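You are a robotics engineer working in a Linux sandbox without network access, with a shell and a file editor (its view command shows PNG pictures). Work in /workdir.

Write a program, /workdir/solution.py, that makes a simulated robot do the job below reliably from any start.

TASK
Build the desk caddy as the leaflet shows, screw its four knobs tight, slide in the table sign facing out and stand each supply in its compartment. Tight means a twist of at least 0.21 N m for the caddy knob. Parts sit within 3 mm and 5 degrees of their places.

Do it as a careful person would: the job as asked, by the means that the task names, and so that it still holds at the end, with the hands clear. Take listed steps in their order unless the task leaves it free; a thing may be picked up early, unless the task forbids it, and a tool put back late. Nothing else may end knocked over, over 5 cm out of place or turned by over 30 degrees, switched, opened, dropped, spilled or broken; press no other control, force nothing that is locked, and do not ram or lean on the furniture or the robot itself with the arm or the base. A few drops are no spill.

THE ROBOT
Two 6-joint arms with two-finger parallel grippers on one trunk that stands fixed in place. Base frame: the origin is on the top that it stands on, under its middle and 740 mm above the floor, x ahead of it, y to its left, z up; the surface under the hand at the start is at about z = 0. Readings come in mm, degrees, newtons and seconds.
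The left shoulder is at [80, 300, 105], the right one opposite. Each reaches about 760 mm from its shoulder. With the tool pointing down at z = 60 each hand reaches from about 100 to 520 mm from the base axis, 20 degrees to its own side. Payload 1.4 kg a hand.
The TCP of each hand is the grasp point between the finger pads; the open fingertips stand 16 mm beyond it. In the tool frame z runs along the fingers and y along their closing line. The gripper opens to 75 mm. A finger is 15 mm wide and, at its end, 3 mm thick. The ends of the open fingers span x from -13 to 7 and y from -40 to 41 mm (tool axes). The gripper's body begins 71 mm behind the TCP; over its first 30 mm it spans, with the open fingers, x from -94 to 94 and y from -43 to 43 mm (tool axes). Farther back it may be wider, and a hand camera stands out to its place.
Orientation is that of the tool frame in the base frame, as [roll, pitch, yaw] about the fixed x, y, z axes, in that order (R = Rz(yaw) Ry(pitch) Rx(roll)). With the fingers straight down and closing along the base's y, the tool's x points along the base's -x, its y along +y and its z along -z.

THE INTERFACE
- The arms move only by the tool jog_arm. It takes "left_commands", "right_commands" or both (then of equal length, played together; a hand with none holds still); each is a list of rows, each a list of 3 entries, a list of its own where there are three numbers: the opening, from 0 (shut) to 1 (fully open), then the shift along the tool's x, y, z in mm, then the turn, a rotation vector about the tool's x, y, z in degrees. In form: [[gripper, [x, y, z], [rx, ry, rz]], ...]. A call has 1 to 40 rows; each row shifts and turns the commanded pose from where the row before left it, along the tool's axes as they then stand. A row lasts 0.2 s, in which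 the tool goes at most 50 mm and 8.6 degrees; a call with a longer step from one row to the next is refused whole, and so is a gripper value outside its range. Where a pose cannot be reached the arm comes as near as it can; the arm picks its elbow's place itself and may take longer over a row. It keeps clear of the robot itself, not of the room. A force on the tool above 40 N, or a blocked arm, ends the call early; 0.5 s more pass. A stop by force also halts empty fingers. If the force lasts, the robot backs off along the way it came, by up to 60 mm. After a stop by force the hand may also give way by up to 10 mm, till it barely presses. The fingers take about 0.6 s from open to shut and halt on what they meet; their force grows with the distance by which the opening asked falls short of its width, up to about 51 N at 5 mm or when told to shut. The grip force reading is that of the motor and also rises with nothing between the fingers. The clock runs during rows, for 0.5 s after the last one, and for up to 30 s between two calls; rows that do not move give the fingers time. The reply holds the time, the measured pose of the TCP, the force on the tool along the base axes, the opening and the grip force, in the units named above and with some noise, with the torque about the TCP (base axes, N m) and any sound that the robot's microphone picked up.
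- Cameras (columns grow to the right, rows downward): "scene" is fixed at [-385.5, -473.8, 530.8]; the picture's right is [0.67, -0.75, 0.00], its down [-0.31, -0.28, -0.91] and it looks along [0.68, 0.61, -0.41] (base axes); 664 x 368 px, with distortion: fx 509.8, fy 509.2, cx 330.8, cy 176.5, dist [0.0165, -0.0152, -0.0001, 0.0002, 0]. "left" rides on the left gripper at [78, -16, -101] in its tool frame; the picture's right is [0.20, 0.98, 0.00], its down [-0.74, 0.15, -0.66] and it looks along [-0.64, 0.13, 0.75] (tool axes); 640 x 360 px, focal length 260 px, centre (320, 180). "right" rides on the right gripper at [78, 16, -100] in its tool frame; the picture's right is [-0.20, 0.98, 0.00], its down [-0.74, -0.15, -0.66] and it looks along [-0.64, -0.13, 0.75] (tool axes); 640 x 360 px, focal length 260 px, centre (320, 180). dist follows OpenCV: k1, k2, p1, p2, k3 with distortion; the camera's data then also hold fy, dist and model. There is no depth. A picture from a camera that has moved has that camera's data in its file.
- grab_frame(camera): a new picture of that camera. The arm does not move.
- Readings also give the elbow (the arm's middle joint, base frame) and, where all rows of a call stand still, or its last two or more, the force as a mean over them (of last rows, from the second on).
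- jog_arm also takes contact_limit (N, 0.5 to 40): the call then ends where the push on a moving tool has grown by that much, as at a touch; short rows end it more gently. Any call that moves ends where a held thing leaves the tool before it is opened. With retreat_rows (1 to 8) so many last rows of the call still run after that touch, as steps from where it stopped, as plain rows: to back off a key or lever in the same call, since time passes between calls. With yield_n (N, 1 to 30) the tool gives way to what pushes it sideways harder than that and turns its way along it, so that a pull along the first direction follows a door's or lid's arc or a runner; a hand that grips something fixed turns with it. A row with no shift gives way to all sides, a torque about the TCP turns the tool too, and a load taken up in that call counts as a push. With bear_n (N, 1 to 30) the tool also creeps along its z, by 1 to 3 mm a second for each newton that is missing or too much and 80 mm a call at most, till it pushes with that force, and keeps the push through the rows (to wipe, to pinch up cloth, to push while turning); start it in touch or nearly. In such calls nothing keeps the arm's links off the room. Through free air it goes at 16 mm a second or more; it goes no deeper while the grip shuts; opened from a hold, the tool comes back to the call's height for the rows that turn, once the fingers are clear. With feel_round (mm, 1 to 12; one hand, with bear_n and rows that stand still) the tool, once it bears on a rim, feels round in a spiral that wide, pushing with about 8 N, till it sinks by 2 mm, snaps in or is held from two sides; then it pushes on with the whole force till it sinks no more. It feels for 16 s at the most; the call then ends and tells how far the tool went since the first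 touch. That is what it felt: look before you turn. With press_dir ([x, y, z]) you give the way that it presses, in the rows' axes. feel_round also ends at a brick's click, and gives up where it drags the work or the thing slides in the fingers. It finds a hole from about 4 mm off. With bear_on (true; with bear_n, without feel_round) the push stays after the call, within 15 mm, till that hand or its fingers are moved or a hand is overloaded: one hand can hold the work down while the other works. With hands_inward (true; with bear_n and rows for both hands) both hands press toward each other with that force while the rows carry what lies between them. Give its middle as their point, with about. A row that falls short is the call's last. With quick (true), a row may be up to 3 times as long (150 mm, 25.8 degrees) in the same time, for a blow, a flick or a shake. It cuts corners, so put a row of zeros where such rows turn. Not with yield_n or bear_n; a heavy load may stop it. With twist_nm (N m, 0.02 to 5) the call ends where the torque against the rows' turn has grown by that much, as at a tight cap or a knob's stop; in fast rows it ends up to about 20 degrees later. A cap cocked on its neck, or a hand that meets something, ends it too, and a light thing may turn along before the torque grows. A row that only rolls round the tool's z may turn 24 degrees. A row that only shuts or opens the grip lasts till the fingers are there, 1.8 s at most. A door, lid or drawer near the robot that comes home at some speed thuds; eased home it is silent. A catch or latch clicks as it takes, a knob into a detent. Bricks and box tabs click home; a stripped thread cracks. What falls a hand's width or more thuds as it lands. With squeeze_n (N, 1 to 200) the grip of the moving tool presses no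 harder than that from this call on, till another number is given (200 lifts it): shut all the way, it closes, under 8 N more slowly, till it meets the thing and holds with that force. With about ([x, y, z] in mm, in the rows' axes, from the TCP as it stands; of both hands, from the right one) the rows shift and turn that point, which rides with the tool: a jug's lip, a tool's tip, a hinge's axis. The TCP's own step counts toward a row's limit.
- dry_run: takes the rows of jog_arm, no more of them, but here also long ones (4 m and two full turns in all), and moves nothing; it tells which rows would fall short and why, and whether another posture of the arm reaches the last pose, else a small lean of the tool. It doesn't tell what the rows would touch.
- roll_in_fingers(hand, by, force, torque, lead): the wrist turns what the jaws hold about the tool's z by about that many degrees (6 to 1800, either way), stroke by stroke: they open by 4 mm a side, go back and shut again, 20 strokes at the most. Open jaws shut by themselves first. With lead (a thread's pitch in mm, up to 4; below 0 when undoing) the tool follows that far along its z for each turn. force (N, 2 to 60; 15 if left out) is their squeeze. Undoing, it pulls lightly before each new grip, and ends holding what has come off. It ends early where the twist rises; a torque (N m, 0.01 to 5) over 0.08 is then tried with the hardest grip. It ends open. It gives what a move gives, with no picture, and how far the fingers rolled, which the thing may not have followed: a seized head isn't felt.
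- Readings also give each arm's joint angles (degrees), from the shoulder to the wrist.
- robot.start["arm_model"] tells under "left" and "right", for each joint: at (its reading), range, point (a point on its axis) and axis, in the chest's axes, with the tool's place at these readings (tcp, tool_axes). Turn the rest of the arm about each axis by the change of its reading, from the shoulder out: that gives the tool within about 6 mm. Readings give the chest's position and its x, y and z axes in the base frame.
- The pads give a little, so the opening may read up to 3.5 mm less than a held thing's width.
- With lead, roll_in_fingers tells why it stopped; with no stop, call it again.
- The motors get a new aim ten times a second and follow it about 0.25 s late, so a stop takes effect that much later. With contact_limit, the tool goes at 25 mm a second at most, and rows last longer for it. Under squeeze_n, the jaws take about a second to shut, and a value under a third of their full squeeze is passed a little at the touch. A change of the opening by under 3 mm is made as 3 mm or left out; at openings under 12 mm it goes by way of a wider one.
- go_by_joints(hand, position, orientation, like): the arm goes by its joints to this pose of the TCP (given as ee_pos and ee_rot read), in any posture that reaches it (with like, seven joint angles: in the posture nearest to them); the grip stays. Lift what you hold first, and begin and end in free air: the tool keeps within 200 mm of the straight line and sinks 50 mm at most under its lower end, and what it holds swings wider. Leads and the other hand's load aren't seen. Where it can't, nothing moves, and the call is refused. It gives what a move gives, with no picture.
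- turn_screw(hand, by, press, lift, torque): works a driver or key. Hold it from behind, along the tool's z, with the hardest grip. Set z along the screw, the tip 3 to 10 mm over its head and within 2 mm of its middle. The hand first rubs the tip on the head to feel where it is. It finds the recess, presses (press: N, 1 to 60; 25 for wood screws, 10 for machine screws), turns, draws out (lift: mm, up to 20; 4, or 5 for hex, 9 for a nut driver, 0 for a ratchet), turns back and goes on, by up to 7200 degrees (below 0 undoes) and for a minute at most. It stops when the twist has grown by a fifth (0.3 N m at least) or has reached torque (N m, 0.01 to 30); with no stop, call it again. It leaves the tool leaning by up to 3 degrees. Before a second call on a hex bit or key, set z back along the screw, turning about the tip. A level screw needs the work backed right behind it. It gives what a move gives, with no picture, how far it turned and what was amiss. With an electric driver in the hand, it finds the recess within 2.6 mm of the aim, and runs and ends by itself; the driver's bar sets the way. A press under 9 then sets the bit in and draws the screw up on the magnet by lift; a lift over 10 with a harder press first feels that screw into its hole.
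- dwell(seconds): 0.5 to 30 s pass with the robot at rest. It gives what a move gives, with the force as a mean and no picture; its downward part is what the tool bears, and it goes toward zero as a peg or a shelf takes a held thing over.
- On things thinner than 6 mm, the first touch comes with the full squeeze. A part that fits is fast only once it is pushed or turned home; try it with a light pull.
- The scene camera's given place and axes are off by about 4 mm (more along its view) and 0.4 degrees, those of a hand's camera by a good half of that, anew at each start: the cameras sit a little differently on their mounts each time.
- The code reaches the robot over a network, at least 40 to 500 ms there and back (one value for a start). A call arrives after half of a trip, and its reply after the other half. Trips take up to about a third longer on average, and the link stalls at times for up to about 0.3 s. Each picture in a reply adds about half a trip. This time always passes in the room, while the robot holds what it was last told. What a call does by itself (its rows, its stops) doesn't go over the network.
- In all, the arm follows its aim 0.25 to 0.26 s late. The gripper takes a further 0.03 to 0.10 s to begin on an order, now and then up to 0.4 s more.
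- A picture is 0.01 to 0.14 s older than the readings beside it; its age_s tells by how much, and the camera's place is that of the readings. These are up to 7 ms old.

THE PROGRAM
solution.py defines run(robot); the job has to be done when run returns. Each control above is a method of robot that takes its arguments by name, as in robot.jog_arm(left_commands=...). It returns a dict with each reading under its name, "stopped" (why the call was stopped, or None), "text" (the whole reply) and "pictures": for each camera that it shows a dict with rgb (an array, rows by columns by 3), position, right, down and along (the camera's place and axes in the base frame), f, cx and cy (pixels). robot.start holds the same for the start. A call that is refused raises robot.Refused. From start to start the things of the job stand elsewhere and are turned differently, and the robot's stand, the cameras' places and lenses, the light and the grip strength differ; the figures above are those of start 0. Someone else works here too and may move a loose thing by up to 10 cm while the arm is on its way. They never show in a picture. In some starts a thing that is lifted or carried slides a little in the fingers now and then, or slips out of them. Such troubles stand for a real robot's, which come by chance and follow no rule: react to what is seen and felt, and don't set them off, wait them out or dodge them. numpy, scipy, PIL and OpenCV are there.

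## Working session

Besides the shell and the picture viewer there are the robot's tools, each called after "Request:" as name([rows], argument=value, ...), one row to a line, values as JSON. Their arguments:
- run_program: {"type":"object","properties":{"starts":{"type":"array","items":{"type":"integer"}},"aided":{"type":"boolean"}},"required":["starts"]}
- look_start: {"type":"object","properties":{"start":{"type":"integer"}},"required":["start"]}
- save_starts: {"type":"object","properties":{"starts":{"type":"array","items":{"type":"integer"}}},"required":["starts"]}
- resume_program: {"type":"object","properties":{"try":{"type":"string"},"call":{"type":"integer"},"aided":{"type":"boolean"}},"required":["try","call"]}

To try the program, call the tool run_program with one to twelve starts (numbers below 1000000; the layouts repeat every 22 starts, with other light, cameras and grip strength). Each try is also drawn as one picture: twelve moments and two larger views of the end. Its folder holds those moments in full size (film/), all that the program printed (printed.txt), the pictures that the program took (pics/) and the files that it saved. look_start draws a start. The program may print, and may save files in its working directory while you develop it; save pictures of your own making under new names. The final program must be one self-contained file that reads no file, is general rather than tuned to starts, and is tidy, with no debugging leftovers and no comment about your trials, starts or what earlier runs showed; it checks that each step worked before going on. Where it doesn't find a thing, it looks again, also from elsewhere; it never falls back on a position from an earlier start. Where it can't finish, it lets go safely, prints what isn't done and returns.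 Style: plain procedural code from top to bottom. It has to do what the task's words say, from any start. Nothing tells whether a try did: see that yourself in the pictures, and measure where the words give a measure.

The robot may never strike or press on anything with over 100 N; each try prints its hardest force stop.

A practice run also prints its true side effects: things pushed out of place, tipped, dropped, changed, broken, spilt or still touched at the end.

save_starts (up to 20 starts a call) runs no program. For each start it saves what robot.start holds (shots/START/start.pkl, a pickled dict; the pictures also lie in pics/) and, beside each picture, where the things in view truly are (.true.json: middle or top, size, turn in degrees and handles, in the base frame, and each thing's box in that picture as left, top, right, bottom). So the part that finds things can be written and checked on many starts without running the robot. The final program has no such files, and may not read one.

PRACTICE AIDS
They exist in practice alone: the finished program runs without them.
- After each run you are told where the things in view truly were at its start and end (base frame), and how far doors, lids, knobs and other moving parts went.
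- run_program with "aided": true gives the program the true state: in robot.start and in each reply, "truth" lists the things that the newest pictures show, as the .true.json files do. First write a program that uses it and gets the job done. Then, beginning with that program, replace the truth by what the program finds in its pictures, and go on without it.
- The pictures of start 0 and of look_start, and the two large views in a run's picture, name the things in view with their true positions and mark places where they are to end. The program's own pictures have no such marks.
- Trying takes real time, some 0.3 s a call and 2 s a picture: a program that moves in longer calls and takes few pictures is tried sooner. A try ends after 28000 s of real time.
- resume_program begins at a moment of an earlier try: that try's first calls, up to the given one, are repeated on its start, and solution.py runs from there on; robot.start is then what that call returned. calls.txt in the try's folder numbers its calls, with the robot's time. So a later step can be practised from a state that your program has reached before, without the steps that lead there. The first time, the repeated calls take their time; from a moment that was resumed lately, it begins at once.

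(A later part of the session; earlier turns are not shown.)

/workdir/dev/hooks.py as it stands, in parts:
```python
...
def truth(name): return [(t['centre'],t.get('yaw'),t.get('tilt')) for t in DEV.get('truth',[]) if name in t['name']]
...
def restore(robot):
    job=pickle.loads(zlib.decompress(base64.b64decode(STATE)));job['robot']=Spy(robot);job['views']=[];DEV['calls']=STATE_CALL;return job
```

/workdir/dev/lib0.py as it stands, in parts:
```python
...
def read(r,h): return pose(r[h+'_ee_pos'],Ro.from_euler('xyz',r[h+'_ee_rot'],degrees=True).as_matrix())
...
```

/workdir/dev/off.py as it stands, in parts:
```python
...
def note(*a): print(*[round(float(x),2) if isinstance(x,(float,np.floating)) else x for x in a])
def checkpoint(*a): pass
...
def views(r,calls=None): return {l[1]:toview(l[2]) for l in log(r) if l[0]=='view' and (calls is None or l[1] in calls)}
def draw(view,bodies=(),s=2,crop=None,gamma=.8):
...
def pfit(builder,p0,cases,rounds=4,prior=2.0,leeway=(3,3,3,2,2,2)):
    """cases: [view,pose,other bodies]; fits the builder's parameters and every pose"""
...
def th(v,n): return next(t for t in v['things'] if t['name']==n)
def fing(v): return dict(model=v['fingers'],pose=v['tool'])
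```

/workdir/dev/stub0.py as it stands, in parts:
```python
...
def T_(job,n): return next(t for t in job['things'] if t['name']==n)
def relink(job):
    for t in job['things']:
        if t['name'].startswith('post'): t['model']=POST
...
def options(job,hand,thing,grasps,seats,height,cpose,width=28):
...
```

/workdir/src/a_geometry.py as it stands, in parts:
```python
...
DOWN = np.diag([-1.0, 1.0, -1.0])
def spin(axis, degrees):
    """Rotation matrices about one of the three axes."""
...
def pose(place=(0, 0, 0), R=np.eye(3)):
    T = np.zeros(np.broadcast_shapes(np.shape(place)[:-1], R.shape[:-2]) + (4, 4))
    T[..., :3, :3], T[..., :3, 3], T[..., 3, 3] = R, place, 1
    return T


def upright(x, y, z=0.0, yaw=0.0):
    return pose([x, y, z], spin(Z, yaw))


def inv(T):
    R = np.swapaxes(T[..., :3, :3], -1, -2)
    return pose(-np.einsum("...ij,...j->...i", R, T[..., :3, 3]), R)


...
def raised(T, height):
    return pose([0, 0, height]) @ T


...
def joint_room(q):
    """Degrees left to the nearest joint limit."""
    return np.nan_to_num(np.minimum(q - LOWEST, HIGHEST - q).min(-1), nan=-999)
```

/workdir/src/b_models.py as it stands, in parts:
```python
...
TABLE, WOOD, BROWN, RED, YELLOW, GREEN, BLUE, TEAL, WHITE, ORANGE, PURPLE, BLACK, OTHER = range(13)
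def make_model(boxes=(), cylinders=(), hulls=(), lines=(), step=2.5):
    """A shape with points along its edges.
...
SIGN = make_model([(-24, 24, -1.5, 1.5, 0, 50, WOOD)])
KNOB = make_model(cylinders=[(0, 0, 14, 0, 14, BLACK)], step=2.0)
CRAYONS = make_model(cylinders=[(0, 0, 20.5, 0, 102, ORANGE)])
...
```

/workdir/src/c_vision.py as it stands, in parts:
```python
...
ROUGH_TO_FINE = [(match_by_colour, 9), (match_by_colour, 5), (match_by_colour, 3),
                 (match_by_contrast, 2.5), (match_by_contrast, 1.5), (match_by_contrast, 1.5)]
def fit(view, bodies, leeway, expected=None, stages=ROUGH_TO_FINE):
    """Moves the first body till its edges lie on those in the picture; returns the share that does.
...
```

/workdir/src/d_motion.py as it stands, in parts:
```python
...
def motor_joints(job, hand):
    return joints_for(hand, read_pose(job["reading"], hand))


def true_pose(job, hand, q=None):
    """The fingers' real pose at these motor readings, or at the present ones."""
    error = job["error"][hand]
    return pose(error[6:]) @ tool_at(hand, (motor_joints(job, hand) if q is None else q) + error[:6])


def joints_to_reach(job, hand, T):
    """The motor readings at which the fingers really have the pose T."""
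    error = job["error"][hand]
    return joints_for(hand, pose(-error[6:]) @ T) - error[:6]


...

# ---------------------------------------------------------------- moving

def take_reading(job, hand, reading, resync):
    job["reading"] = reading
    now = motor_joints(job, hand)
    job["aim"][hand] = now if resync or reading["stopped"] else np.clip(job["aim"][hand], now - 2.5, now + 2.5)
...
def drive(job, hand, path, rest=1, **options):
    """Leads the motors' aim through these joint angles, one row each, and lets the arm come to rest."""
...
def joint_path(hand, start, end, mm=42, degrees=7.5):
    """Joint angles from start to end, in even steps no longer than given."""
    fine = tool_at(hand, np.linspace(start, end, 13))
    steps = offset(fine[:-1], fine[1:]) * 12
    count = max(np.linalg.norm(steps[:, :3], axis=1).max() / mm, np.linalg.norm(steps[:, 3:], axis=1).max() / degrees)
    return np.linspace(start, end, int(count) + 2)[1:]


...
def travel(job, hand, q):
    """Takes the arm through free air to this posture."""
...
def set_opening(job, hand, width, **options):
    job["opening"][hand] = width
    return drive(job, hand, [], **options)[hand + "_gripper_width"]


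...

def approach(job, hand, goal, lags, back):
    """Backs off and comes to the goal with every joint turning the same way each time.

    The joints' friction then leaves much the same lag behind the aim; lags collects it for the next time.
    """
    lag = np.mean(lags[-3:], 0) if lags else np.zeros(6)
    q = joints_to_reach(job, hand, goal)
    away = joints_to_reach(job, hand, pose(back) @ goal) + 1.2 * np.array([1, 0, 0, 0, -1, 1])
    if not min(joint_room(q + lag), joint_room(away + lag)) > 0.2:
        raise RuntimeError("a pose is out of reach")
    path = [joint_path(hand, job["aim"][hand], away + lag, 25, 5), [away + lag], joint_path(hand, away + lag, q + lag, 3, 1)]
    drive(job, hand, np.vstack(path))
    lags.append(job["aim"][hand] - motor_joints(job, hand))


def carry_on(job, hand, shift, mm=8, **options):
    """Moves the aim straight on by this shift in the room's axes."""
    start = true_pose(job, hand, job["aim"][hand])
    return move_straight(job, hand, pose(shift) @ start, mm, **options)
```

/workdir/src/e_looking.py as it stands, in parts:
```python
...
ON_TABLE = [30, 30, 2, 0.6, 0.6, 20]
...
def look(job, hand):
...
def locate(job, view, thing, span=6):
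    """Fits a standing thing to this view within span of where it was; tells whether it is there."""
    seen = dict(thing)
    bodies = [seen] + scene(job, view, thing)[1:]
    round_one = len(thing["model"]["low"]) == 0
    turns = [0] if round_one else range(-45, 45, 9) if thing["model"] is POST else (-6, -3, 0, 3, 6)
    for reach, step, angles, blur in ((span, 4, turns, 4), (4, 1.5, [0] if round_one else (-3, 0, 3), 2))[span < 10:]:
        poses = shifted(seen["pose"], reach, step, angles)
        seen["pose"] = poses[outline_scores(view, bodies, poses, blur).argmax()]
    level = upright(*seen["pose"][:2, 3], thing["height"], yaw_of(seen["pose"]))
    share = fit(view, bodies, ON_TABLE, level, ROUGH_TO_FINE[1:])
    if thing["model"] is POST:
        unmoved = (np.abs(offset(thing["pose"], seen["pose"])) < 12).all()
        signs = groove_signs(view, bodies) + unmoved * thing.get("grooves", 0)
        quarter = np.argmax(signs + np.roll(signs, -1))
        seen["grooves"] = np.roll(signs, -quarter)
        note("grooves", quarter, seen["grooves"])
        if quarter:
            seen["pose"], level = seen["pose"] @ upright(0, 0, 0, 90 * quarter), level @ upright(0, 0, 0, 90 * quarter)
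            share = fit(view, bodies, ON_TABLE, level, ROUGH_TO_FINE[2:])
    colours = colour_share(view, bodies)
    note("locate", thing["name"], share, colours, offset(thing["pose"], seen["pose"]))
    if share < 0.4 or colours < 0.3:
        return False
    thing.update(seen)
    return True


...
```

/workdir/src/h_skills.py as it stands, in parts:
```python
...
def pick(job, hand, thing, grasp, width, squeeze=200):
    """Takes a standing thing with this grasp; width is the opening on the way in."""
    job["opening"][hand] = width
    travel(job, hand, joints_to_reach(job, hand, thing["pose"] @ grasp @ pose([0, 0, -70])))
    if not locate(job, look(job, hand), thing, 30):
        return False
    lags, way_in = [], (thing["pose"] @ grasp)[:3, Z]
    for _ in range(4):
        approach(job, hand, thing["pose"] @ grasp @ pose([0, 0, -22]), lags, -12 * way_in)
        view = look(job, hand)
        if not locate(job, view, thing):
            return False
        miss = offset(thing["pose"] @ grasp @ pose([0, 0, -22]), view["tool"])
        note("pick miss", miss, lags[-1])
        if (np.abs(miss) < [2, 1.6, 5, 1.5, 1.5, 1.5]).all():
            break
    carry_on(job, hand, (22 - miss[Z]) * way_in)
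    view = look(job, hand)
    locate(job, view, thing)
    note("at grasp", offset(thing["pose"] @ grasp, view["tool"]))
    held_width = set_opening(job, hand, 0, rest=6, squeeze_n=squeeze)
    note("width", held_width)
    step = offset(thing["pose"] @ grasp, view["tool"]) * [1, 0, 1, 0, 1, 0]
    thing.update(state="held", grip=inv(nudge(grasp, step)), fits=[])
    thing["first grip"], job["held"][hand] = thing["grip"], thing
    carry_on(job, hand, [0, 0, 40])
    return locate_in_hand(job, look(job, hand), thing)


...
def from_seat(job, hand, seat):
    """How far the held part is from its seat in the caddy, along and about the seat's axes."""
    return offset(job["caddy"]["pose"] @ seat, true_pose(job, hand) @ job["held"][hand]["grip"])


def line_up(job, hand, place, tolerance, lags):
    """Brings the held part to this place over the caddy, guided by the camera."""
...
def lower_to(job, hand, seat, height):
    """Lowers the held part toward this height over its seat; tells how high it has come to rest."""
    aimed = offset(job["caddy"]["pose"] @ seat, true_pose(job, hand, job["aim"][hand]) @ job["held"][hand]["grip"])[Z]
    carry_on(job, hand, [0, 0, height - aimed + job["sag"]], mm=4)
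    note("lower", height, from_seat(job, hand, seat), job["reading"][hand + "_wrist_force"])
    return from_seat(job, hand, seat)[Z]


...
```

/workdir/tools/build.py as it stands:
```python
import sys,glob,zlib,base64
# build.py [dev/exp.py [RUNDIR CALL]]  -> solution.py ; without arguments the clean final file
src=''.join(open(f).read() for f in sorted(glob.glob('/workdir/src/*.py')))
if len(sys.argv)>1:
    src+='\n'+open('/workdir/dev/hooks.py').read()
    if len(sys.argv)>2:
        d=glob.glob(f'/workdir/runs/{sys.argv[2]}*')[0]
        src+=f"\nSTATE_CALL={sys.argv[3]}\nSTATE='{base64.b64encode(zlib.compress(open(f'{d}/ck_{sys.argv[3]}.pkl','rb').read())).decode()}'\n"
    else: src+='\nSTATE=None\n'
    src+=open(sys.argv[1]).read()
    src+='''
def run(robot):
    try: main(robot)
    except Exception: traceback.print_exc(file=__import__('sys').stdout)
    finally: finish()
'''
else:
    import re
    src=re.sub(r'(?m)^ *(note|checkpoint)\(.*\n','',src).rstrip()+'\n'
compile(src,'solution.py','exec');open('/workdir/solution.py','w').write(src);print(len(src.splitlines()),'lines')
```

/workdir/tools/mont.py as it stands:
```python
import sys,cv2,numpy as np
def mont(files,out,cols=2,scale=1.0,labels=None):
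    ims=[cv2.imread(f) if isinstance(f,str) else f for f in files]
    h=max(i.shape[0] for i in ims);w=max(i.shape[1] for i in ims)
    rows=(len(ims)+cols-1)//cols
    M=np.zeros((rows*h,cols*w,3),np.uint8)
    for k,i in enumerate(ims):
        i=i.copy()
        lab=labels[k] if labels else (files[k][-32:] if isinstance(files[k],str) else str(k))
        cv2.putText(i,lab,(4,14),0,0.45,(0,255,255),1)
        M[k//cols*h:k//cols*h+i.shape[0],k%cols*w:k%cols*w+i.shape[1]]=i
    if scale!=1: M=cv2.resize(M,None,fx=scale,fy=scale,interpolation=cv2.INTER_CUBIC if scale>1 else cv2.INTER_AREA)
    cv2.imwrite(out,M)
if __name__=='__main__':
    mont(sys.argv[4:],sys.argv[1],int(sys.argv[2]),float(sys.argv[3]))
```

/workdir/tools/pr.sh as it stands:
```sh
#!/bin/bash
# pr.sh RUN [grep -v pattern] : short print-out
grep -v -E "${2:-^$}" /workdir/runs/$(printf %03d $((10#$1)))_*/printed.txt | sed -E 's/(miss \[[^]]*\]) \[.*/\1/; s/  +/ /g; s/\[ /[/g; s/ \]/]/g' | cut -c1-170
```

Request:
resume_program(try="runs/017_start0", call=277, aided=true)

```text
start 0: the program ran to its end; ended at 638 s after 155 calls; force stops 0; side effects: none; picture: runs/018_start0/film.png
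truly, at the start (base frame, mm): caddy base middle [263.0, 215.0, 40.0], turned 87.0 degrees; corner post middle [325.0, 504.0, 33.0], turned 103.0 degrees; yellow caddy wall middle [294.0, 405.0, 36.0], turned -90.0 degrees; green caddy wall middle [338.0, 405.0, 36.0], turned -90.0 degrees; blue caddy wall middle [250.0, 405.0, 36.0], turned -90.0 degrees; lower divider middle [255.0, 45.0, 35.0], turned -90.0 degrees; upper divider middle [295.0, 45.0, 35.0], turned -90.0 degrees; table sign middle [190.0, 45.0, 30.0], turned -90.0 degrees; crayon tube middle [364.0, 60.0, 51.0], turned 76.0 degrees; glue stick middle [125.0, -156.0, 55.0], turned -11.0 degrees; glue bottle middle [73.0, 125.0, 65.0], turned -99.0 degrees; pencil tube middle [219.0, -61.0, 56.0], turned 62.0 degrees; caddy knob middle [404.0, 351.0, 7.0], turned 82.0 degrees; caddy knob middle [400.0, 182.0, 7.0], turned 50.0 degrees; caddy knob middle [140.0, -47.0, 7.0], turned 47.0 degrees; caddy knob middle [373.0, -66.0, 7.0], turned 137.0 degrees
truly, at the end (base frame, mm): caddy base middle [272.0, 232.0, 40.0], turned 108.0 degrees; corner post middle [238.0, 164.0, 40.0], turned 18.0 degrees; corner post middle [341.0, 197.0, 40.0], turned 108.0 degrees; corner post middle [307.0, 301.0, 40.0], turned -162.0 degrees; corner post middle [204.0, 267.0, 40.0], turned -72.0 degrees; red caddy wall middle [325.0, 250.0, 41.0], turned 108.0 degrees; yellow caddy wall middle [257.0, 282.0, 41.0], turned -162.0 degrees; green caddy wall middle [223.0, 216.0, 41.0], turned -72.0 degrees; blue caddy wall middle [289.0, 183.0, 41.0], turned 18.0 degrees; lower divider middle [273.0, 233.0, 40.0], turned -72.0 degrees; upper divider middle [273.0, 233.0, 40.0], turned 18.0 degrees; table sign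 middle [190.0, 45.0, 30.0], turned -90.0 degrees; crayon tube middle [364.0, 60.0, 51.0], turned 76.0 degrees; glue stick middle [125.0, -156.0, 55.0], turned -11.0 degrees; glue bottle middle [73.0, 125.0, 65.0], turned -99.0 degrees; pencil tube middle [219.0, -61.0, 56.0], turned 62.0 degrees
81 0.78 [-0.61 -0.05  0.01 -0.02  0.13 -0.09]
[407 606s] in hand upper 0.88 0.73 [ 0.15  0.06  0.01 -0.04 -0.01  0.07]
[407 606s] line up miss [ 0.01 -1.31  0.6  -0.24 -0.08  0.23] [ 0.35  0.6   0.26 -0.29  0.79  0.35]
[409 609s] locate caddy 0.79 0.77 [ 0.48  0.08 -0.02 -0.03 -0.09  0.08]
[409 609s] in hand upper 0.89 0.71 [-0.18 -0.14  0.06 -0.03  0.07 -0.12]
[409 609s] line up miss [-1.22  0.74 -0.97  0.06  0.37 -0.11] [ 0.53  0.58  0.06 -0.53  0.81  0.55]
[411 611s] locate caddy 0.79 0.78 [-0.28  0.19  0.12  0.06  0.05 -0.03]
[411 611s] in hand upper 0.88 0.69 [ 0.07 -0.11 -0.   -0.03  0.02 -0.14]
[411 611s] line up miss [ 0.03  1.3  -1.12 -0.01  0.22  0.13] [ 0.89  0.56 -0.   -0.36  0.99  0.73]
[413 614s] locate caddy 0.8 0.77 [-0.29 -0.25 -0.11 -0.05  0.01  0.01]
[413 614s] in hand upper 0.91 0.7 [-0.08 -0.02  0.03 -0.03  0.03 -0.01]
[413 614s] line up miss [ 0.05 -0.47  0.59  0.09 -0.11 -0.15] [ 0.3   0.52  0.22 -0.4   0.66  0.42]
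[414 616s] lower 55 [ 0.49  1.06 60.92 -0.18 -0.41 -0.22] [1.1, -2.5, 7.4]
[415 618s] lower 72 [ 0.24  0.8  68.57  0.01 -0.21 -0.27] [-2.5, 1.7, -2.0]
[416 618s] in hand upper 0.89 0.69 [-0.19 -0.01  0.07 -0.01  0.04  0.01]
[418 620s] locate caddy 0.81 0.76 [ 0.29  0.15  0.12 -0.05 -0.04  0.  ]
[418 620s] in hand upper 0.81 0.68 [ 0.03 -0.05  0.01  0.02  0.01 -0.09]
[418 620s] line up miss [ 0.2   1.72 -0.89  0.15 -0.04  0.07] [ 0.77  0.79 -0.25 -0.34  0.64  0.73]
[420 623s] locate caddy 0.79 0.76 [-0.14 -0.2   0.01  0.06  0.01  0.03]
[420 623s] in hand upper 0.85 0.7 [ 0.14  0.02 -0.03  0.02 -0.01 -0.03]
[420 623s] line up miss [-0.5  -0.29  0.69 -0.06 -0.11  0.06] [ 0.52  0.66  0.12 -0.5   0.73  0.37]
[421 624s] lower 55 [ 0.87 -0.12 56.64 -0.14 -0.31  0.04] [0.7, -1.8, 2.6]
[422 626s] lower 47.14 [ 0.81  0.07 47.34 -0.14 -0.31  0.04] [0.9, -1.0, 3.2]
[423 627s] lower 39.29 [ 0.58  0.11 40.03 -0.14 -0.31  0.04] [1.7, -1.5, 1.2]
[424 628s] lower 31.43 [ 2.    0.13 33.08 -0.23 -0.51  0.02] [0.2, -2.7, 2.3]
[425 630s] lower 23.57 [ 1.52 -0.49 24.24 -0.32 -0.61 -0.2 ] [0.9, 1.5, 0.3]
[426 631s] lower 15.71 [ 1.81 -0.45 18.31 -0.41 -0.72 -0.22] [1.2, -0.1, 1.7]
[427 632s] lower 7.86 [ 2.02 -0.23 10.89 -0.42 -0.72 -0.02] [-0.1, -0.7, 2.2]
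[428 633s] lower -3.0 [ 2.46 -0.32 -0.92 -0.32 -0.61 -0.1 ] [-1.6, -0.8, 2.9]
[432 638s] locate caddy 0.82 0.77 [-0.94  1.2   0.06  0.09  0.13 -0.38]
[432 638s] [([272.0, 232.0, 40.0], 108.0, 0)] [([273.0, 233.0, 40.0], 18.0, 0)]
[432 638s] CHECKPOINT placed upper
[432 638s] real time 492.17
```

```bash
cd /workdir && tools/pr.sh 18 "locate caddy|lower 72|in hand|lower [1-4][0-9]\.|lower 7\." | head -80
```

```text
[277 0s] turn [25.42 10.42 52.99]
[284 436s] w 8.2
[285 442s] [3.4, 0.2, 1.6]
[288 445s] [([272.0, 232.0, 40.0], 108.0, 0)]
[288 445s] PLAN red 105 [19.48 12.48 80.85] 0.0 15.0
[290 448s] locate red 0.85 0.92 [-7.76 -0.18 -2.71 -0.05 0.92 -0.46]
[292 451s] locate red 0.86 0.9 [0.21 -0.23 1.67 -0.37 0.45 0.1]
[292 451s] pick miss [-1.62 -0.55 -0.99 1.03 0.96 -0.15]
[294 453s] locate red 0.87 0.85 [0.34 0.14 0.19 -0.1 -0.13 0.01]
[294 453s] at grasp [-1.58 -0.86 -1.36 1.27 0.52 -0.17]
[295 455s] width 8.2
[297 457s] CHECKPOINT picked red
[300 465s] line up miss [-0.25 3.04 3.15 0.21 -0.21 0.18]
[302 468s] line up miss [1.05 1.55 1.22 0.39 0.31 0.06]
[304 470s] line up miss [-0.02 1.14 -2.13 0.15 0.13 -0.03]
[306 473s] line up miss [-0.2 -0.5 -0.26 -0.22 0.3 0.1]
[307 475s] lower 55.6 [-0.01 -1.05 61.46 -0.31 0.29 0.13] [4.9, -2.4, 7.9]
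[311 479s] line up miss [-0.23 -1.22 -0.48 -0.35 0.06 -0.06]
[313 482s] line up miss [-0.37 -1.64 0.52 -0.44 0.16 -0.02]
[315 484s] line up miss [-0.1 -0.02 1.74 -0.16 -0.12 -0.14]
[316 486s] lower 55.6 [-0.15 0.25 60.94 -0.55 0.06 -0.13] [1.9, -0.9, 7.1]
[320 491s] line up miss [-0.75 1.47 0.57 -0.19 0.15 -0.06]
[322 493s] line up miss [0.81 -0.75 0.05 -0.04 -0.12 -0.39]
[323 495s] lower 55.6 [1.13 -1.85 61.16 -0.04 -0.13 -0.49] [2.2, -1.4, 7.4]
[327 500s] line up miss [-0.16 0.62 -2.45 0.32 -0.29 0.09]
[328 501s] lower 55.6 [0.73 0.32 61.04 -0.08 -0.11 0.1] [2.4, -2.2, 5.5]
[332 506s] line up miss [-0.31 -0.23 1.58 -0.2 0.22 -0.09]
[333 507s] lower 55.6 [-1.13 -0.89 56.02 -0.3 0.4 -0.17] [1.7, -2.6, 2.0]
[340 517s] lower -3.0 [-1.83 -1.9 -1.13 -0.01 0.42 -0.15] [-0.9, -0.5, 2.6]
[344 521s] [([272.0, 232.0, 40.0], 108.0, 0)] [([325.0, 250.0, 41.0], 108.0, 0)]
[344 521s] CHECKPOINT placed red
[344 521s] PLAN lower 0 [21.25 14.25 11.85] 180.0 15.0
[346 524s] locate lower 0.89 0.89 [0.66 0.18 0.92 -0.25 -0.54 -0.52]
[348 527s] locate lower 0.92 0.87 [0.34 1.83 -0.25 -0.07 -0.15 0.24]
[348 527s] pick miss [-1.22 -3.45 -6.15 -0.3 -0.7 0.28]
[350 530s] locate lower 0.91 0.86 [-0.23 -0.29 -0.1 -0.21 -0.21 0.02]
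[350 530s] pick miss [-1.16 -0.13 -0.79 -0.06 0.2 0.05]
[352 531s] locate lower 0.96 0.71 [0.56 -1.01 -0.5 -0.08 0.51 -0.23]
[352 531s] at grasp [2.05 3.24 0.64 -0.52 -0.49 0.14]
[353 534s] width 3.4
[355 536s] CHECKPOINT picked lower
[358 541s] line up miss [-0.06 -0.57 0.75 -0.29 -0.87 -0.26]
[359 543s] lower 55 [-0.97 -0.63 60.84 0.19 -0.95 -0.21] [1.3, -1.3, 6.9]
[363 547s] line up miss [-0.42 -0.29 2.35 0.13 -0.15 -0.1]
[364 549s] lower 55 [0.31 1.16 59.45 0.13 -0.15 -0.2] [2.0, -1.5, 7.0]
[368 553s] line up miss [1. 0.7 1.65 0.09 0.05 -0.05]
[370 556s] line up miss [-1.79 0.44 -1.59 -0.04 0.43 0.06]
[372 558s] line up miss [0.03 -0.32 0.04 -0.34 -0.19 -0.11]
[373 560s] lower 55 [-0.6 -0.81 60.09 -0.05 -0.19 -0.02] [2.8, -2.3, 6.2]
[377 565s] line up miss [1.16 -1.11 0.58 -0.05 -0.18 -0.04]
[379 567s] line up miss [0.37 0.89 1.72 0.46 -0.02 -0.18]
[380 569s] lower 55 [0.01 0.26 55.47 0.26 0.07 -0.14] [1.1, -1.0, 2.6]
[387 578s] lower -3.0 [1.18 1.83 -1.76 0.56 -0.11 -0.25] [-0.7, -0.6, 1.2]
[391 582s] [([272.0, 232.0, 40.0], 108.0, 0)] [([273.0, 233.0, 40.0], -72.0, 0)]
[391 582s] CHECKPOINT placed lower
[391 582s] PLAN upper 0 [22. 15.32 18.] -90.0 15.0
[393 584s] locate upper 0.93 0.53 [2.73 0.12 -1.06 -0.42 -0.61 -0.5]
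[395 587s] locate upper 0.93 0.44 [-1.85 1.65 0.99 0.11 0.24 0.27]
[395 587s] pick miss [-1.99 -3.25 -5.86 -0.26 -1.02 0.48]
[397 590s] locate upper 0.95 0.48 [0.64 0.1 -0.32 0.09 -0.11 -0.01]
[397 590s] pick miss [-1.07 -0.39 -0.83 0.07 -0.04 0.14]
[399 592s] locate upper 0.94 0.44 [1.57 -0.54 1.28 0.17 -0.18 -0.22]
[399 592s] at grasp [2.68 1.89 0.95 0.13 0.04 0.07]
[400 594s] width 3.2
[402 596s] CHECKPOINT picked upper
[405 603s] line up miss [-0.66 0.27 2.34 -0.69 0.81 -0.63]
[407 606s] line up miss [0.01 -1.31 0.6 -0.24 -0.08 0.23]
[409 609s] line up miss [-1.22 0.74 -0.97 0.06 0.37 -0.11]
[411 611s] line up miss [0.03 1.3 -1.12 -0.01 0.22 0.13]
[413 614s] line up miss [0.05 -0.47 0.59 0.09 -0.11 -0.15]
[414 616s] lower 55 [0.49 1.06 60.92 -0.18 -0.41 -0.22] [1.1, -2.5, 7.4]
[418 620s] line up miss [0.2 1.72 -0.89 0.15 -0.04 0.07]
[420 623s] line up miss [-0.5 -0.29 0.69 -0.06 -0.11 0.06]
[421 624s] lower 55 [0.87 -0.12 56.64 -0.14 -0.31 0.04] [0.7, -1.8, 2.6]
[428 633s] lower -3.0 [2.46 -0.32 -0.92 -0.32 -0.61 -0.1] [-1.6, -0.8, 2.9]
[432 638s] [([272.0, 232.0, 40.0], 108.0, 0)] [([273.0, 233.0, 40.0], 18.0, 0)]
[432 638s] CHECKPOINT placed upper
[432 638s] real time 492.17
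```

```bash
cd /workdir && python3 - <<'E'
s=open('src/d_motion.py').read()
a=s.index('def approach');b=s.index('def carry_on')
s=s[:a]+'''def approach(job, hand, goal, lags, back):
    """Backs off and comes to the goal with every joint well under way in the direction that it will keep.

    The joints' friction then leaves much the same lag behind the aim each time; lags collects it.
    """
    q = joints_to_reach(job, hand, goal)
    run_up = joints_to_reach(job, hand, pose(back) @ goal) - q
    sense = lags[0][1] if lags else np.where(run_up < 0, -1, 1)
    q = q + (np.mean([lag for lag, _ in lags[-4:]], 0) if lags else USUAL_LAG - FRICTION_LAG * sense)
    away = q + sense * np.maximum(np.abs(run_up), 1.3)
    if not min(joint_room(q), joint_room(away)) > 0.2:
        raise RuntimeError("a pose is out of reach")
    drive(job, hand, np.vstack([joint_path(hand, job["aim"][hand], away, 25, 5), [away], joint_path(hand, away, q, 3, 1)]))
    lags.append((job["aim"][hand] - motor_joints(job, hand), sense))


'''+s[b:]
s=s.replace("# ---------------------------------------------------------------- moving\n","# ---------------------------------------------------------------- moving\n\nUSUAL_LAG, FRICTION_LAG = np.zeros(6), np.array([0.35, 0.55, 0.4, 0.55, 0.6, 0.35])\n\n")
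open('src/d_motion.py','w').write(s)
s=open('src/h_skills.py').read()
s=s.replace("miss, lags[-1])","miss, lags[-1][0])")
open('src/h_skills.py','w').write(s)
E
cat > dev/x4.py <<'E'
def kn(): return [(t['centre'],t['yaw'],t['tilt']) for t in DEV.get('truth',[]) if 'knob' in t['name'] and t['centre'][2]>30]
def main(robot):
    job=restore(robot);relink(job);hand='left';c=job['caddy'];t=T_(job,'knob0')
    G=[pose([0,0,19.5],spin(Z,y)@DOWN) for y in range(0,360,15)]
    o=options(job,hand,t,G,[upright(-54,54,72.6,y) for y in range(0,360,15)],10,c['pose'],48)[0];note(np.array(o[:3]));s=o[4]
    assert pick(job,hand,t,o[3],48,20);checkpoint(job,'picked')
    travel(job,hand,joints_to_reach(job,hand,c['pose']@raised(s,30)@inv(t['grip'])))
    line_up(job,hand,raised(s,12),.8,[]);checkpoint(job,'hover')
    job["sag"] = true_pose(job, hand, job["aim"][hand])[Z, 3] - true_pose(job, hand)[Z, 3]
    lower_to(job,hand,s,3);look(job,hand);note(kn(),truth('base'))
    F=c['pose']@s;A=true_pose(job,hand,job['aim'][hand]);now=0
    def swing(a,b,**o):
        n=int(abs(b-a)/7.5)+1
        return drive(job,hand,joints_to_reach(job,hand,np.array([F@upright(0,0,0,x)@inv(F)@A for x in np.linspace(a,b,n+1)[1:]])),**o)
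    ang=np.arange(-180,181,5);ok=joint_room(joints_to_reach(job,hand,np.array([F@upright(0,0,0,x)@inv(F)@A for x in ang])))>4;note(ang[ok].min(),ang[ok].max())
    lo,hi=max(ang[ok].min(),-70),min(ang[ok].max(),70)
    for k in range(10):
        r=swing(now,lo,twist_nm=.3);note('stroke',k,from_seat(job,hand,s),r[hand+'_moment'],r[hand+'_wrist_force'],r[hand+'_gripper_width'],[x for x in r['text'].split('\n') if 'sound' in x.lower()])
        if r['stopped']: look(job,hand);note(kn(),truth('base'));break
        set_opening(job,hand,40,rest=2);look(job,hand);note(kn(),truth('base'));swing(lo,hi);now=hi;set_opening(job,hand,0,rest=6)
    checkpoint(job,'end')
E
cat dev/stub0.py dev/x4.py > /tmp/x.py; python3 tools/build.py /tmp/x.py 018 432
```

```text
1144 lines
```

Request:
resume_program(try="runs/018_start0", call=432, aided=true)

```text
start 0: the program ran to its end; ended at 731 s after 46 calls; force stops 1, the hardest at 44 N; side effects: caddy knob is still touched; picture: runs/019_start0/film.png
truly, at the start (base frame, mm): caddy base middle [263.0, 215.0, 40.0], turned 87.0 degrees; corner post middle [325.0, 504.0, 33.0], turned 103.0 degrees; yellow caddy wall middle [294.0, 405.0, 36.0], turned -90.0 degrees; green caddy wall middle [338.0, 405.0, 36.0], turned -90.0 degrees; blue caddy wall middle [250.0, 405.0, 36.0], turned -90.0 degrees; lower divider middle [255.0, 45.0, 35.0], turned -90.0 degrees; upper divider middle [295.0, 45.0, 35.0], turned -90.0 degrees; table sign middle [190.0, 45.0, 30.0], turned -90.0 degrees; crayon tube middle [364.0, 60.0, 51.0], turned 76.0 degrees; glue stick middle [125.0, -156.0, 55.0], turned -11.0 degrees; glue bottle middle [73.0, 125.0, 65.0], turned -99.0 degrees; pencil tube middle [219.0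, -61.0, 56.0], turned 62.0 degrees; caddy knob middle [404.0, 351.0, 7.0], turned 82.0 degrees; caddy knob middle [400.0, 182.0, 7.0], turned 50.0 degrees; caddy knob middle [140.0, -47.0, 7.0], turned 47.0 degrees; caddy knob middle [373.0, -66.0, 7.0], turned 137.0 degrees
truly, at the end (base frame, mm): caddy base middle [280.0, 240.0, 40.0], turned 113.0 degrees; corner post middle [250.0, 169.0, 40.0], turned 23.0 degrees; corner post middle [350.0, 210.0, 40.0], turned 112.0 degrees; corner post middle [308.0, 311.0, 40.0], turned -157.0 degrees; corner post middle [208.0, 269.0, 40.0], turned -67.0 degrees; red caddy wall middle [332.0, 258.0, 88.0], turned 112.0 degrees; yellow caddy wall middle [259.0, 288.0, 41.0], turned -157.0 degrees; green caddy wall middle [231.0, 219.0, 41.0], turned -67.0 degrees; blue caddy wall middle [299.0, 192.0, 41.0], turned 22.0 degrees; lower divider middle [255.0, 45.0, 35.0], turned -90.0 degrees; upper divider middle [295.0, 45.0, 35.0], turned -90.0 degrees; table sign middle [190.0, 45.0, 30.0], turned -90.0 degrees; crayon tube middle [364.0, 60.0, 51.0], turned 76.0 degrees; glue stick middle [125.0, -156.0, 55.0], turned -11.0 degrees; glue bottle middle [73.0, 125.0, 65.0], turned -99.0 degrees; pencil tube middle [219.0, -61.0, 56.0], turned 62.0 degrees
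0 0.65 0.82 [ -0.27  -0.5    0.58   0.2    0.1  -15.87]
[440 652s] pick miss [ -0.89  -0.25   0.17   0.21   0.13 -15.87] [-0.41  2.5   1.62 -2.17  2.5  -0.06]
[442 655s] locate knob0 0.52 0.82 [  0.04   1.    -0.34   0.08  -0.02 -11.45]
[442 655s] pick miss [  0.97  -2.01   0.69  -0.19   0.16 -11.32] [-0.71  2.47  1.36 -1.97  2.3  -0.22]
[444 657s] locate knob0 0.76 0.82 [ 0.07  1.52 -0.78 -0.21 -0.09 -9.9 ]
[444 657s] at grasp [  2.49  -2.79 -10.26  -0.08  -0.36 -20.93]
[445 660s] width 26.4
[447 662s] in hand knob0 0.86 0.91 [ 0.01  4.05  0.07 -0.01  0.09 -0.  ]
[447 662s] CHECKPOINT picked
[450 668s] locate caddy 0.6 0.62 [ 4.   -3.94 -0.93  0.32 -0.02  2.94]
[450 668s] in hand knob0 0.84 0.86 [ 0.01 -0.01 -0.01 -0.04 -0.03 -0.  ]
[450 668s] line up miss [ 7.59 -3.67 10.04  1.59 -1.51 -3.4 ] [-0.08  1.79  1.57 -1.09  0.39  0.35]
[452 670s] locate caddy 0.63 0.63 [-0.14 -0.16 -0.19  0.12 -0.02  0.05]
[452 670s] in hand knob0 0.89 0.83 [ 0.03 -0.02 -0.   -0.03  0.03 -0.  ]
[452 670s] line up miss [ 1.45 -2.26 -0.34 -0.09 -0.22 -0.33] [-0.32  1.96  1.29 -1.04  0.71  0.38]
[454 673s] locate caddy 0.64 0.63 [-0.21  0.05  0.03 -0.02  0.01 -0.04]
[454 673s] in hand knob0 0.84 0.84 [ 0.02 -0.   -0.   -0.01 -0.02 -0.  ]
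[454 673s] line up miss [ 0.91  0.65 -1.06  0.18  0.09  0.21] [-0.48  1.81  1.29 -0.7   0.36 -0.08]
[454 673s] CHECKPOINT hover
[455 675s] lower 3 [0.6  0.56 4.22 0.09 0.12 0.21] [-0.7, 0.3, 1.6]
[456 675s] [([240.0, 167.0, 91.0], 48.0, 1)] [([275.0, 237.0, 40.0], 110.0, 0)]
[456 675s] -130 110
[457 678s] stroke 0 [  3.88   1.72   1.3    0.62   0.34 -68.73] [-0.04, 0.19, 0.15] [2.6, -1.8, 2.2] 26.4 []
[459 680s] [] [([275.0, 238.0, 40.0], 111.0, 0)]
[462 692s] stroke 1 [ -3.52   2.51   0.87  -0.08   1.75 -68.89] [0.1, 0.09, 0.1] [3.6, -0.9, 1.3] 24.4 []
[464 693s] [] [([275.0, 236.0, 40.0], 112.0, 0)]
[467 706s] stroke 2 [ -0.95   2.28   1.01   0.33   0.98 -69.01] [-0.06, -0.01, 0.11] [3.2, -2.5, 2.2] 26.4 []
[469 708s] [] [([275.0, 236.0, 40.0], 111.0, 0)]
[472 720s] stroke 3 [ -3.55   0.97   0.49  -0.42   2.13 -68.97] [0.02, -0.04, 0.12] [-0.2, -0.4, -0.7] 24.2 []
[474 722s] [] [([275.0, 236.0, 40.0], 111.0, 0)]
[477 731s] STOPPED jog_arm stopped in row 5 (left hand): the held thing left the tool; the commanded pose is now the measured one
[477 731s] stroke 4 [ 2.59 -7.03  0.54 -2.69 -1.93 37.3 ] [-0.05, -0.04, 0.09] [-2.8, 1.0, -2.2] 14.0 []
[478 731s] [] [([280.0, 240.0, 40.0], 113.0, 0)]
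[478 731s] CHECKPOINT end
[478 731s] real time 303.73
```

```bash
cd /workdir && tools/pr.sh 19 | head -12; cat > /tmp/a.py <<'E'
exec(open('/workdir/dev/off.py').read())
V=views('019');ks=sorted(V);print(ks)
ims=[]
for k in (442,444,447,454,456,459,464,478):
    v=V[k];ims.append(draw(v,[dict(model=KNOB,pose=th(v,'knob0')['pose']),fing(v)] if k<457 else [],3,crop=(320,235,75,75)))
mont(ims,'/workdir/v/a.png',4)
E
python3 /tmp/a.py
```

```text
[432 0s] [21.61 11.61 14.]
[434 641s] locate knob0 0.81 0.87 [3.15 1.85 -0.44 0.16 0.08 -18.82]
[436 644s] locate knob0 0.69 0.85 [-0.46 0.29 -0.54 -0.13 0.06 -14.45]
[436 644s] pick miss [1.19 -6.48 -24.37 3.37 -0.47 -14.15]
[438 648s] locate knob0 0.73 0.79 [-0.17 -0.41 0.04 -0.01 -0.07 -15.3]
[438 648s] pick miss [2.16 -2.58 1.56 0.04 -0.14 -15.09]
[440 652s] locate knob0 0.65 0.82 [-0.27 -0.5 0.58 0.2 0.1 -15.87]
[440 652s] pick miss [-0.89 -0.25 0.17 0.21 0.13 -15.87]
[442 655s] locate knob0 0.52 0.82 [0.04 1. -0.34 0.08 -0.02 -11.45]
[442 655s] pick miss [0.97 -2.01 0.69 -0.19 0.16 -11.32]
[444 657s] locate knob0 0.76 0.82 [0.07 1.52 -0.78 -0.21 -0.09 -9.9]
[444 657s] at grasp [2.49 -2.79 -10.26 -0.08 -0.36 -20.93]
[434, 436, 438, 440, 442, 444, 447, 450, 452, 454, 456, 459, 464, 469, 474, 478]
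```

View /workdir/v/a.png

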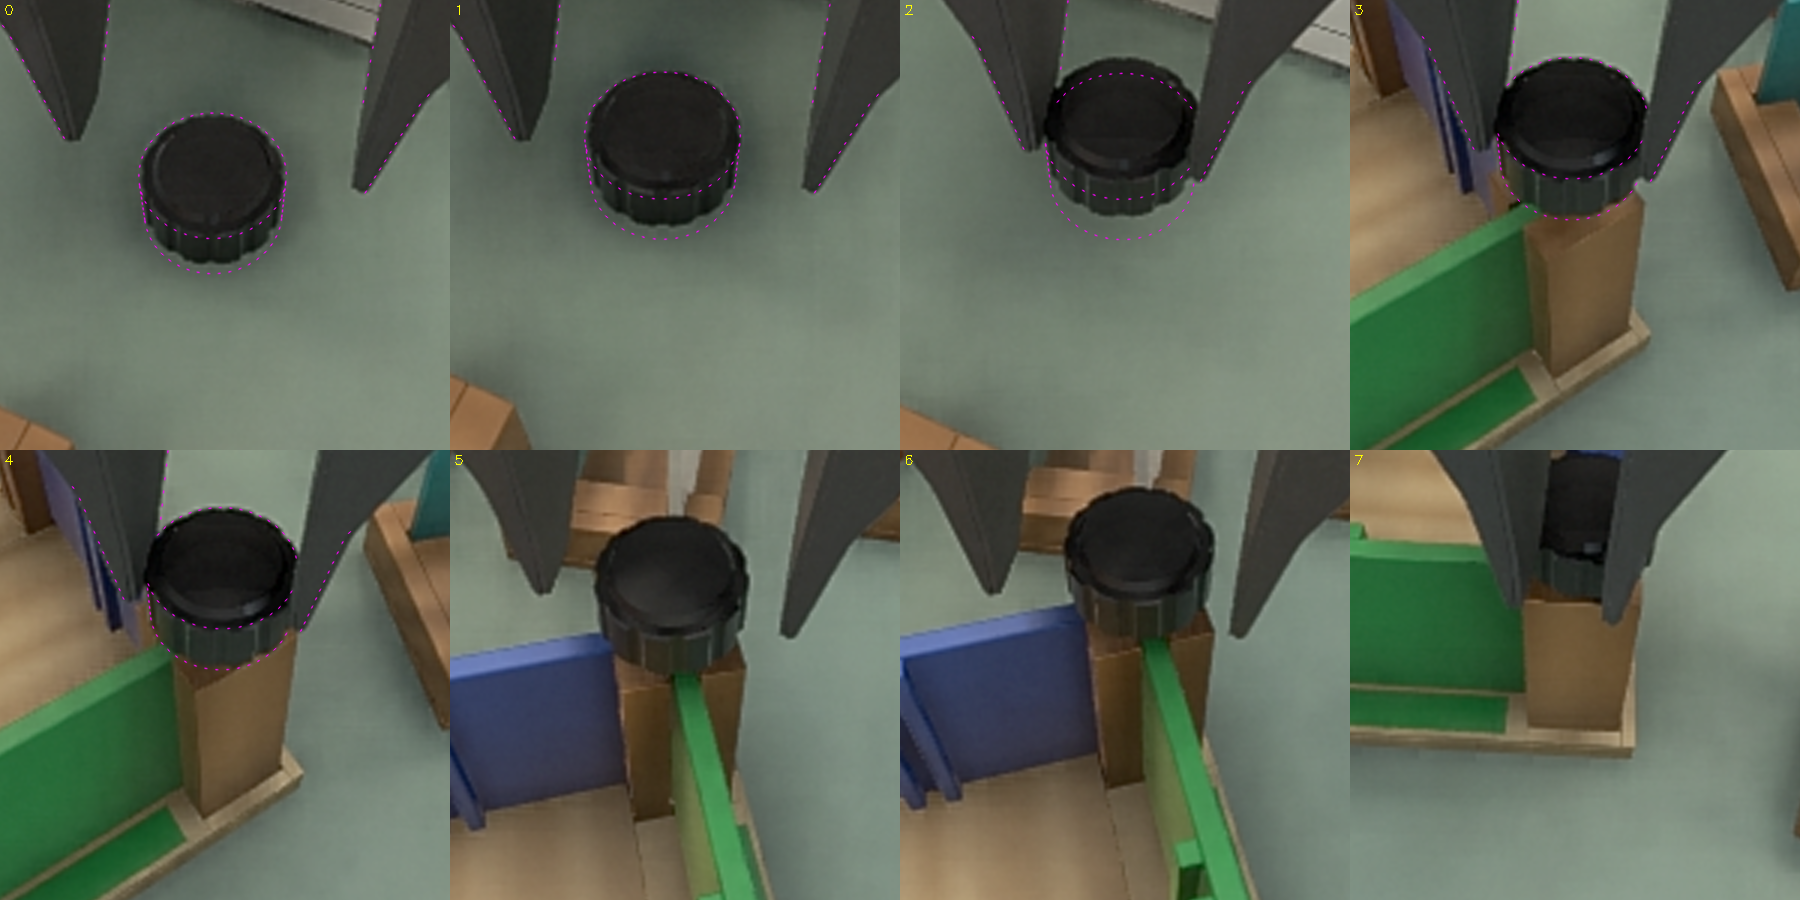

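```bash
cd /workdir && cat > /tmp/a.py <<'E'
exec(open('/workdir/dev/off.py').read())
V=views('019',[434,436,438,440,442,444,447,450])
cases=[[V[k],th(V[k+2 if k<444 else k],'knob0')['pose'],[fing(V[k])]] for k in (434,436,438,440,442)]
cases.append([V[447],V[447]['tool']@inv(V[450]['tool'])@th(V[450],'knob0')['pose'],[fing(V[447])]])
def B(r,h,r2): return make_model(cylinders=[(0,0,r,0,h,BLACK),(0,0,r2,h,14,BLACK)],step=1.5)
p=pfit(B,[13.7,11.5,11.5],cases,5,leeway=(3,3,8,.3,.3,.01))
for c in cases: print(c[1][:3,3])
mont([draw(c[0],[dict(model=B(*p),pose=c[1])]+c[2],5,crop=(320,230,40,40)) for c in cases[2:]],'/workdir/v/a.png',4)
E
python3 /tmp/a.py
```

```text
[13.44 10.97 11.24] sd [0.11 0.08 0.09] rms 0.48
[13.36 10.77 11.17] sd [0.1  0.08 0.09] rms 0.46
[13.36 10.69 11.17] sd [0.1  0.09 0.09] rms 0.46
[13.36 10.62 11.18] sd [0.1  0.09 0.09] rms 0.39
[13.38 10.58 11.2 ] sd [0.1  0.09 0.09] rms 0.39
[411.78 350.58   8.06]
[411.01 351.18   5.58]
[410.45 351.58   4.53]
[409.83 352.01   4.92]
[410.04 352.58   4.11]
[408.87 352.61  28.56]
```

View /workdir/v/a.png

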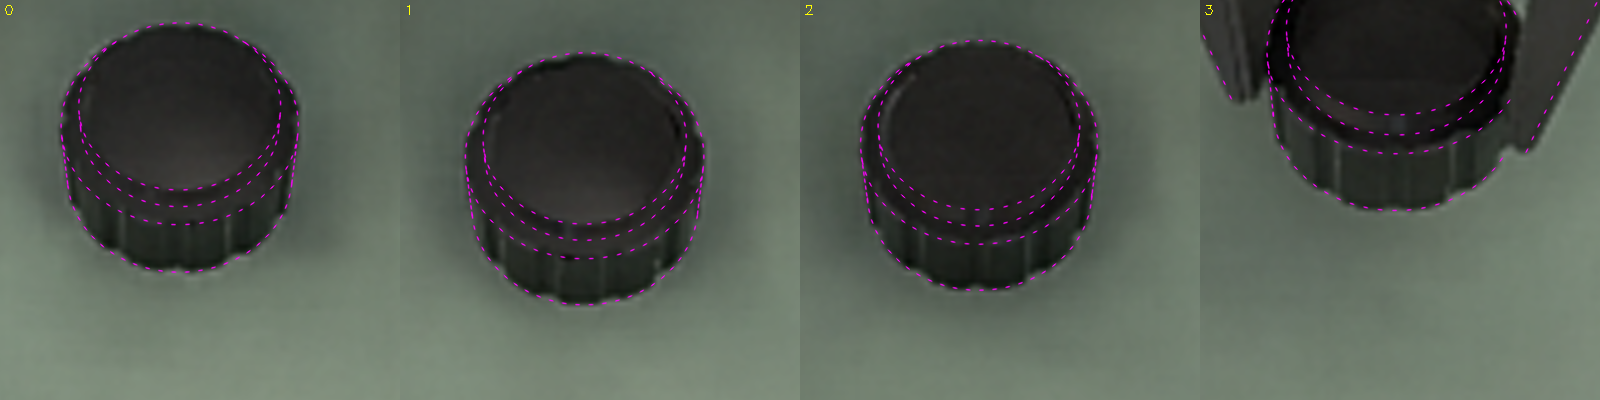

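```bash
cd /workdir && python3 - <<'E'
s=open('src/b_models.py').read()
s=s.replace("KNOB = make_model(cylinders=[(0, 0, 14, 0, 14, BLACK)], step=2.0)","KNOB = make_model(cylinders=[(0, 0, 13.8, 0, 11, BLACK), (0, 0, 11.5, 11, 14.3, BLACK)], step=2.0)")
open('src/b_models.py','w').write(s)
s=open('src/e_looking.py').read()
s=s.replace("    share = fit(view, bodies, ON_TABLE, level, ROUGH_TO_FINE[1:])\n","    share = fit(view, bodies, ON_TABLE[:5] + [0.01 if round_one else 20], level, ROUGH_TO_FINE[1:])\n")
open('src/e_looking.py','w').write(s)
s=open('dev/x4.py').read()
s=s.replace("t=T_(job,'knob0')","t=T_(job,'knob0');t['model']=KNOB")
s=s.replace("def kn(): return [(t['centre'],t['yaw'],t['tilt']) for t in DEV.get('truth',[]) if 'knob' in t['name'] and t['centre'][2]>30]","def kn(): return [t for t in DEV.get('truth',[]) if 'knob' in t['name'] and t['centre'][2]>30]")
s=s.replace("upright(-54,54,72.6,y)","upright(54,54,72.6,y)").replace("range(10)","range(16)").replace("lower_to(job,hand,s,3)","lower_to(job,hand,s,2)")
open('dev/x4.py','w').write(s)
E
cat dev/stub0.py dev/x4.py > /tmp/x.py; python3 tools/build.py /tmp/x.py 017 277
```

```text
1144 lines
```

Request:
resume_program(try="runs/017_start0", call=277, aided=true)

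```text
start 0: the program ran to its end; ended at 465 s after 24 calls; force stops 0; side effects: caddy knob is still touched; picture: runs/020_start0/film.png
truly, at the start (base frame, mm): caddy base middle [263.0, 215.0, 40.0], turned 87.0 degrees; corner post middle [325.0, 504.0, 33.0], turned 103.0 degrees; yellow caddy wall middle [294.0, 405.0, 36.0], turned -90.0 degrees; green caddy wall middle [338.0, 405.0, 36.0], turned -90.0 degrees; blue caddy wall middle [250.0, 405.0, 36.0], turned -90.0 degrees; lower divider middle [255.0, 45.0, 35.0], turned -90.0 degrees; upper divider middle [295.0, 45.0, 35.0], turned -90.0 degrees; table sign middle [190.0, 45.0, 30.0], turned -90.0 degrees; crayon tube middle [364.0, 60.0, 51.0], turned 76.0 degrees; glue stick middle [125.0, -156.0, 55.0], turned -11.0 degrees; glue bottle middle [73.0, 125.0, 65.0], turned -99.0 degrees; pencil tube middle [219.0, -61.0, 56.0], turned 62.0 degrees; caddy knob middle [404.0, 351.0, 7.0], turned 82.0 degrees; caddy knob middle [400.0, 182.0, 7.0], turned 50.0 degrees; caddy knob middle [140.0, -47.0, 7.0], turned 47.0 degrees; caddy knob middle [373.0, -66.0, 7.0], turned 137.0 degrees
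truly, at the end (base frame, mm): caddy base middle [270.0, 229.0, 40.0], turned 5.0 degrees; corner post middle [211.0, 277.0, 40.0], turned -85.0 degrees; corner post middle [221.0, 170.0, 40.0], turned 5.0 degrees; corner post middle [329.0, 180.0, 40.0], turned 95.0 degrees; corner post middle [319.0, 288.0, 40.0], turned -174.0 degrees; red caddy wall middle [203.0, 405.0, 36.0], turned -90.0 degrees; yellow caddy wall middle [322.0, 233.0, 41.0], turned 95.0 degrees; green caddy wall middle [265.0, 281.0, 41.0], turned -174.0 degrees; blue caddy wall middle [218.0, 223.0, 41.0], turned -85.0 degrees; lower divider middle [255.0, 45.0, 35.0], turned -90.0 degrees; table sign middle [190.0, 45.0, 30.0], turned -90.0 degrees; crayon tube middle [364.0, 60.0, 51.0], turned 76.0 degrees; glue stick middle [125.0, -156.0, 55.0], turned -11.0 degrees; glue bottle middle [73.0, 125.0, 65.0], turned -99.0 degrees; pencil tube middle [219.0, -61.0, 56.0], turned 62.0 degrees; caddy knob middle [319.0, 288.0, 86.0], turned -10.0 degrees
-0.36]
[286 443s] width 26.8
[288 445s] in hand knob0 0.9 0.88 [-0.95  1.19  0.14 -0.05 -0.11 -0.  ]
[288 445s] CHECKPOINT picked
[291 450s] locate caddy 0.86 0.93 [ 0.41  0.26 -0.75  0.51 -0.55  0.62]
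[291 450s] in hand knob0 0.83 0.82 [-0.02  0.01  0.01 -0.03  0.03  0.  ]
[291 450s] line up miss [ 1.69  0.86 -0.3  -1.08 -0.13 -0.8 ] [-0.04  0.44  0.43 -0.35 -0.12  0.15]
[293 452s] locate caddy 0.85 0.92 [ 0.65  0.24 -0.17 -0.11 -0.13  0.14]
[293 452s] in hand knob0 0.73 0.82 [-0.04  0.08 -0.03 -0.    0.08  0.  ]
[293 452s] line up miss [-0.36  0.71 -0.36  0.01  0.21  0.31] [ 0.27  0.38  0.37 -0.26 -0.11  0.01]
[293 452s] CHECKPOINT hover
[294 454s] lower 2 [-0.59  1.36  4.33  0.04  0.12  0.21] [-0.5, 0.2, 2.7]
[295 454s] [{'name': 'caddy knob', 'centre': [317.0, 287.0, 86.0], 'size': [28.0, 28.0, 14.0], 'yaw': 58.0, 'tilt': 0, 'foot_top_z': [79.0, 93.0]}] [([269.0, 228.0, 40.0], 6.0, 0)]
[295 454s] -180 180
[296 457s] stroke 0 [  1.23   0.76   3.99   0.74  -0.67 -69.13] [-0.11, -0.11, 0.1] [-3.6, 1.3, 0.9] 26.8 []
[298 458s] [{'name': 'caddy knob', 'centre': [317.0, 287.0, 86.0], 'size': [28.0, 28.0, 14.0], 'yaw': -10.0, 'tilt': 0, 'foot_top_z': [79.0, 93.0]}] [([269.0, 228.0, 40.0], 6.0, 0)]
Traceback (most recent call last):
  File "solution.py", line 1142, in run
    try: main(robot)
         ~~~~^^^^^^^
  File "solution.py", line 1136, in main
    r=swing(now,lo,twist_nm=.3);note('stroke',k,from_seat(job,hand,s),r[hand+'_moment'],r[hand+'_wrist_force'],r[hand+'_gripper_width'],[x for x in r['text'].split('\n') if 'sound' in x.lower()])
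  File "solution.py", line 1132, in swing
    return drive(job,hand,joints_to_reach(job,hand,np.array([F@upright(0,0,0,x)@inv(F)@A for x in np.linspace(a,b,n+1)[1:]])),**o)
  File "solution.py", line 1018, in drive
    a=job['aim'][hand].copy();q0=motor_joints(job,hand);r=_drive(job,hand,path,rest,**o)
                                                          ~~~~~~^^^^^^^^^^^^^^^^^^^^^^^^
  File "solution.py", line 572, in drive
    reading = job["robot"].jog_arm(**{hand + "_commands": rows[first:first + 40]}, **options)
  File "solution.py", line 1004, in g
    DEV['calls']+=1;r=f(**k);DEV['t']=r.get('t',DEV['t'])
                      ~^^^^^
Refused: row 1 steps farther than a row can; nothing moved
[301 465s] real time 42.19
```

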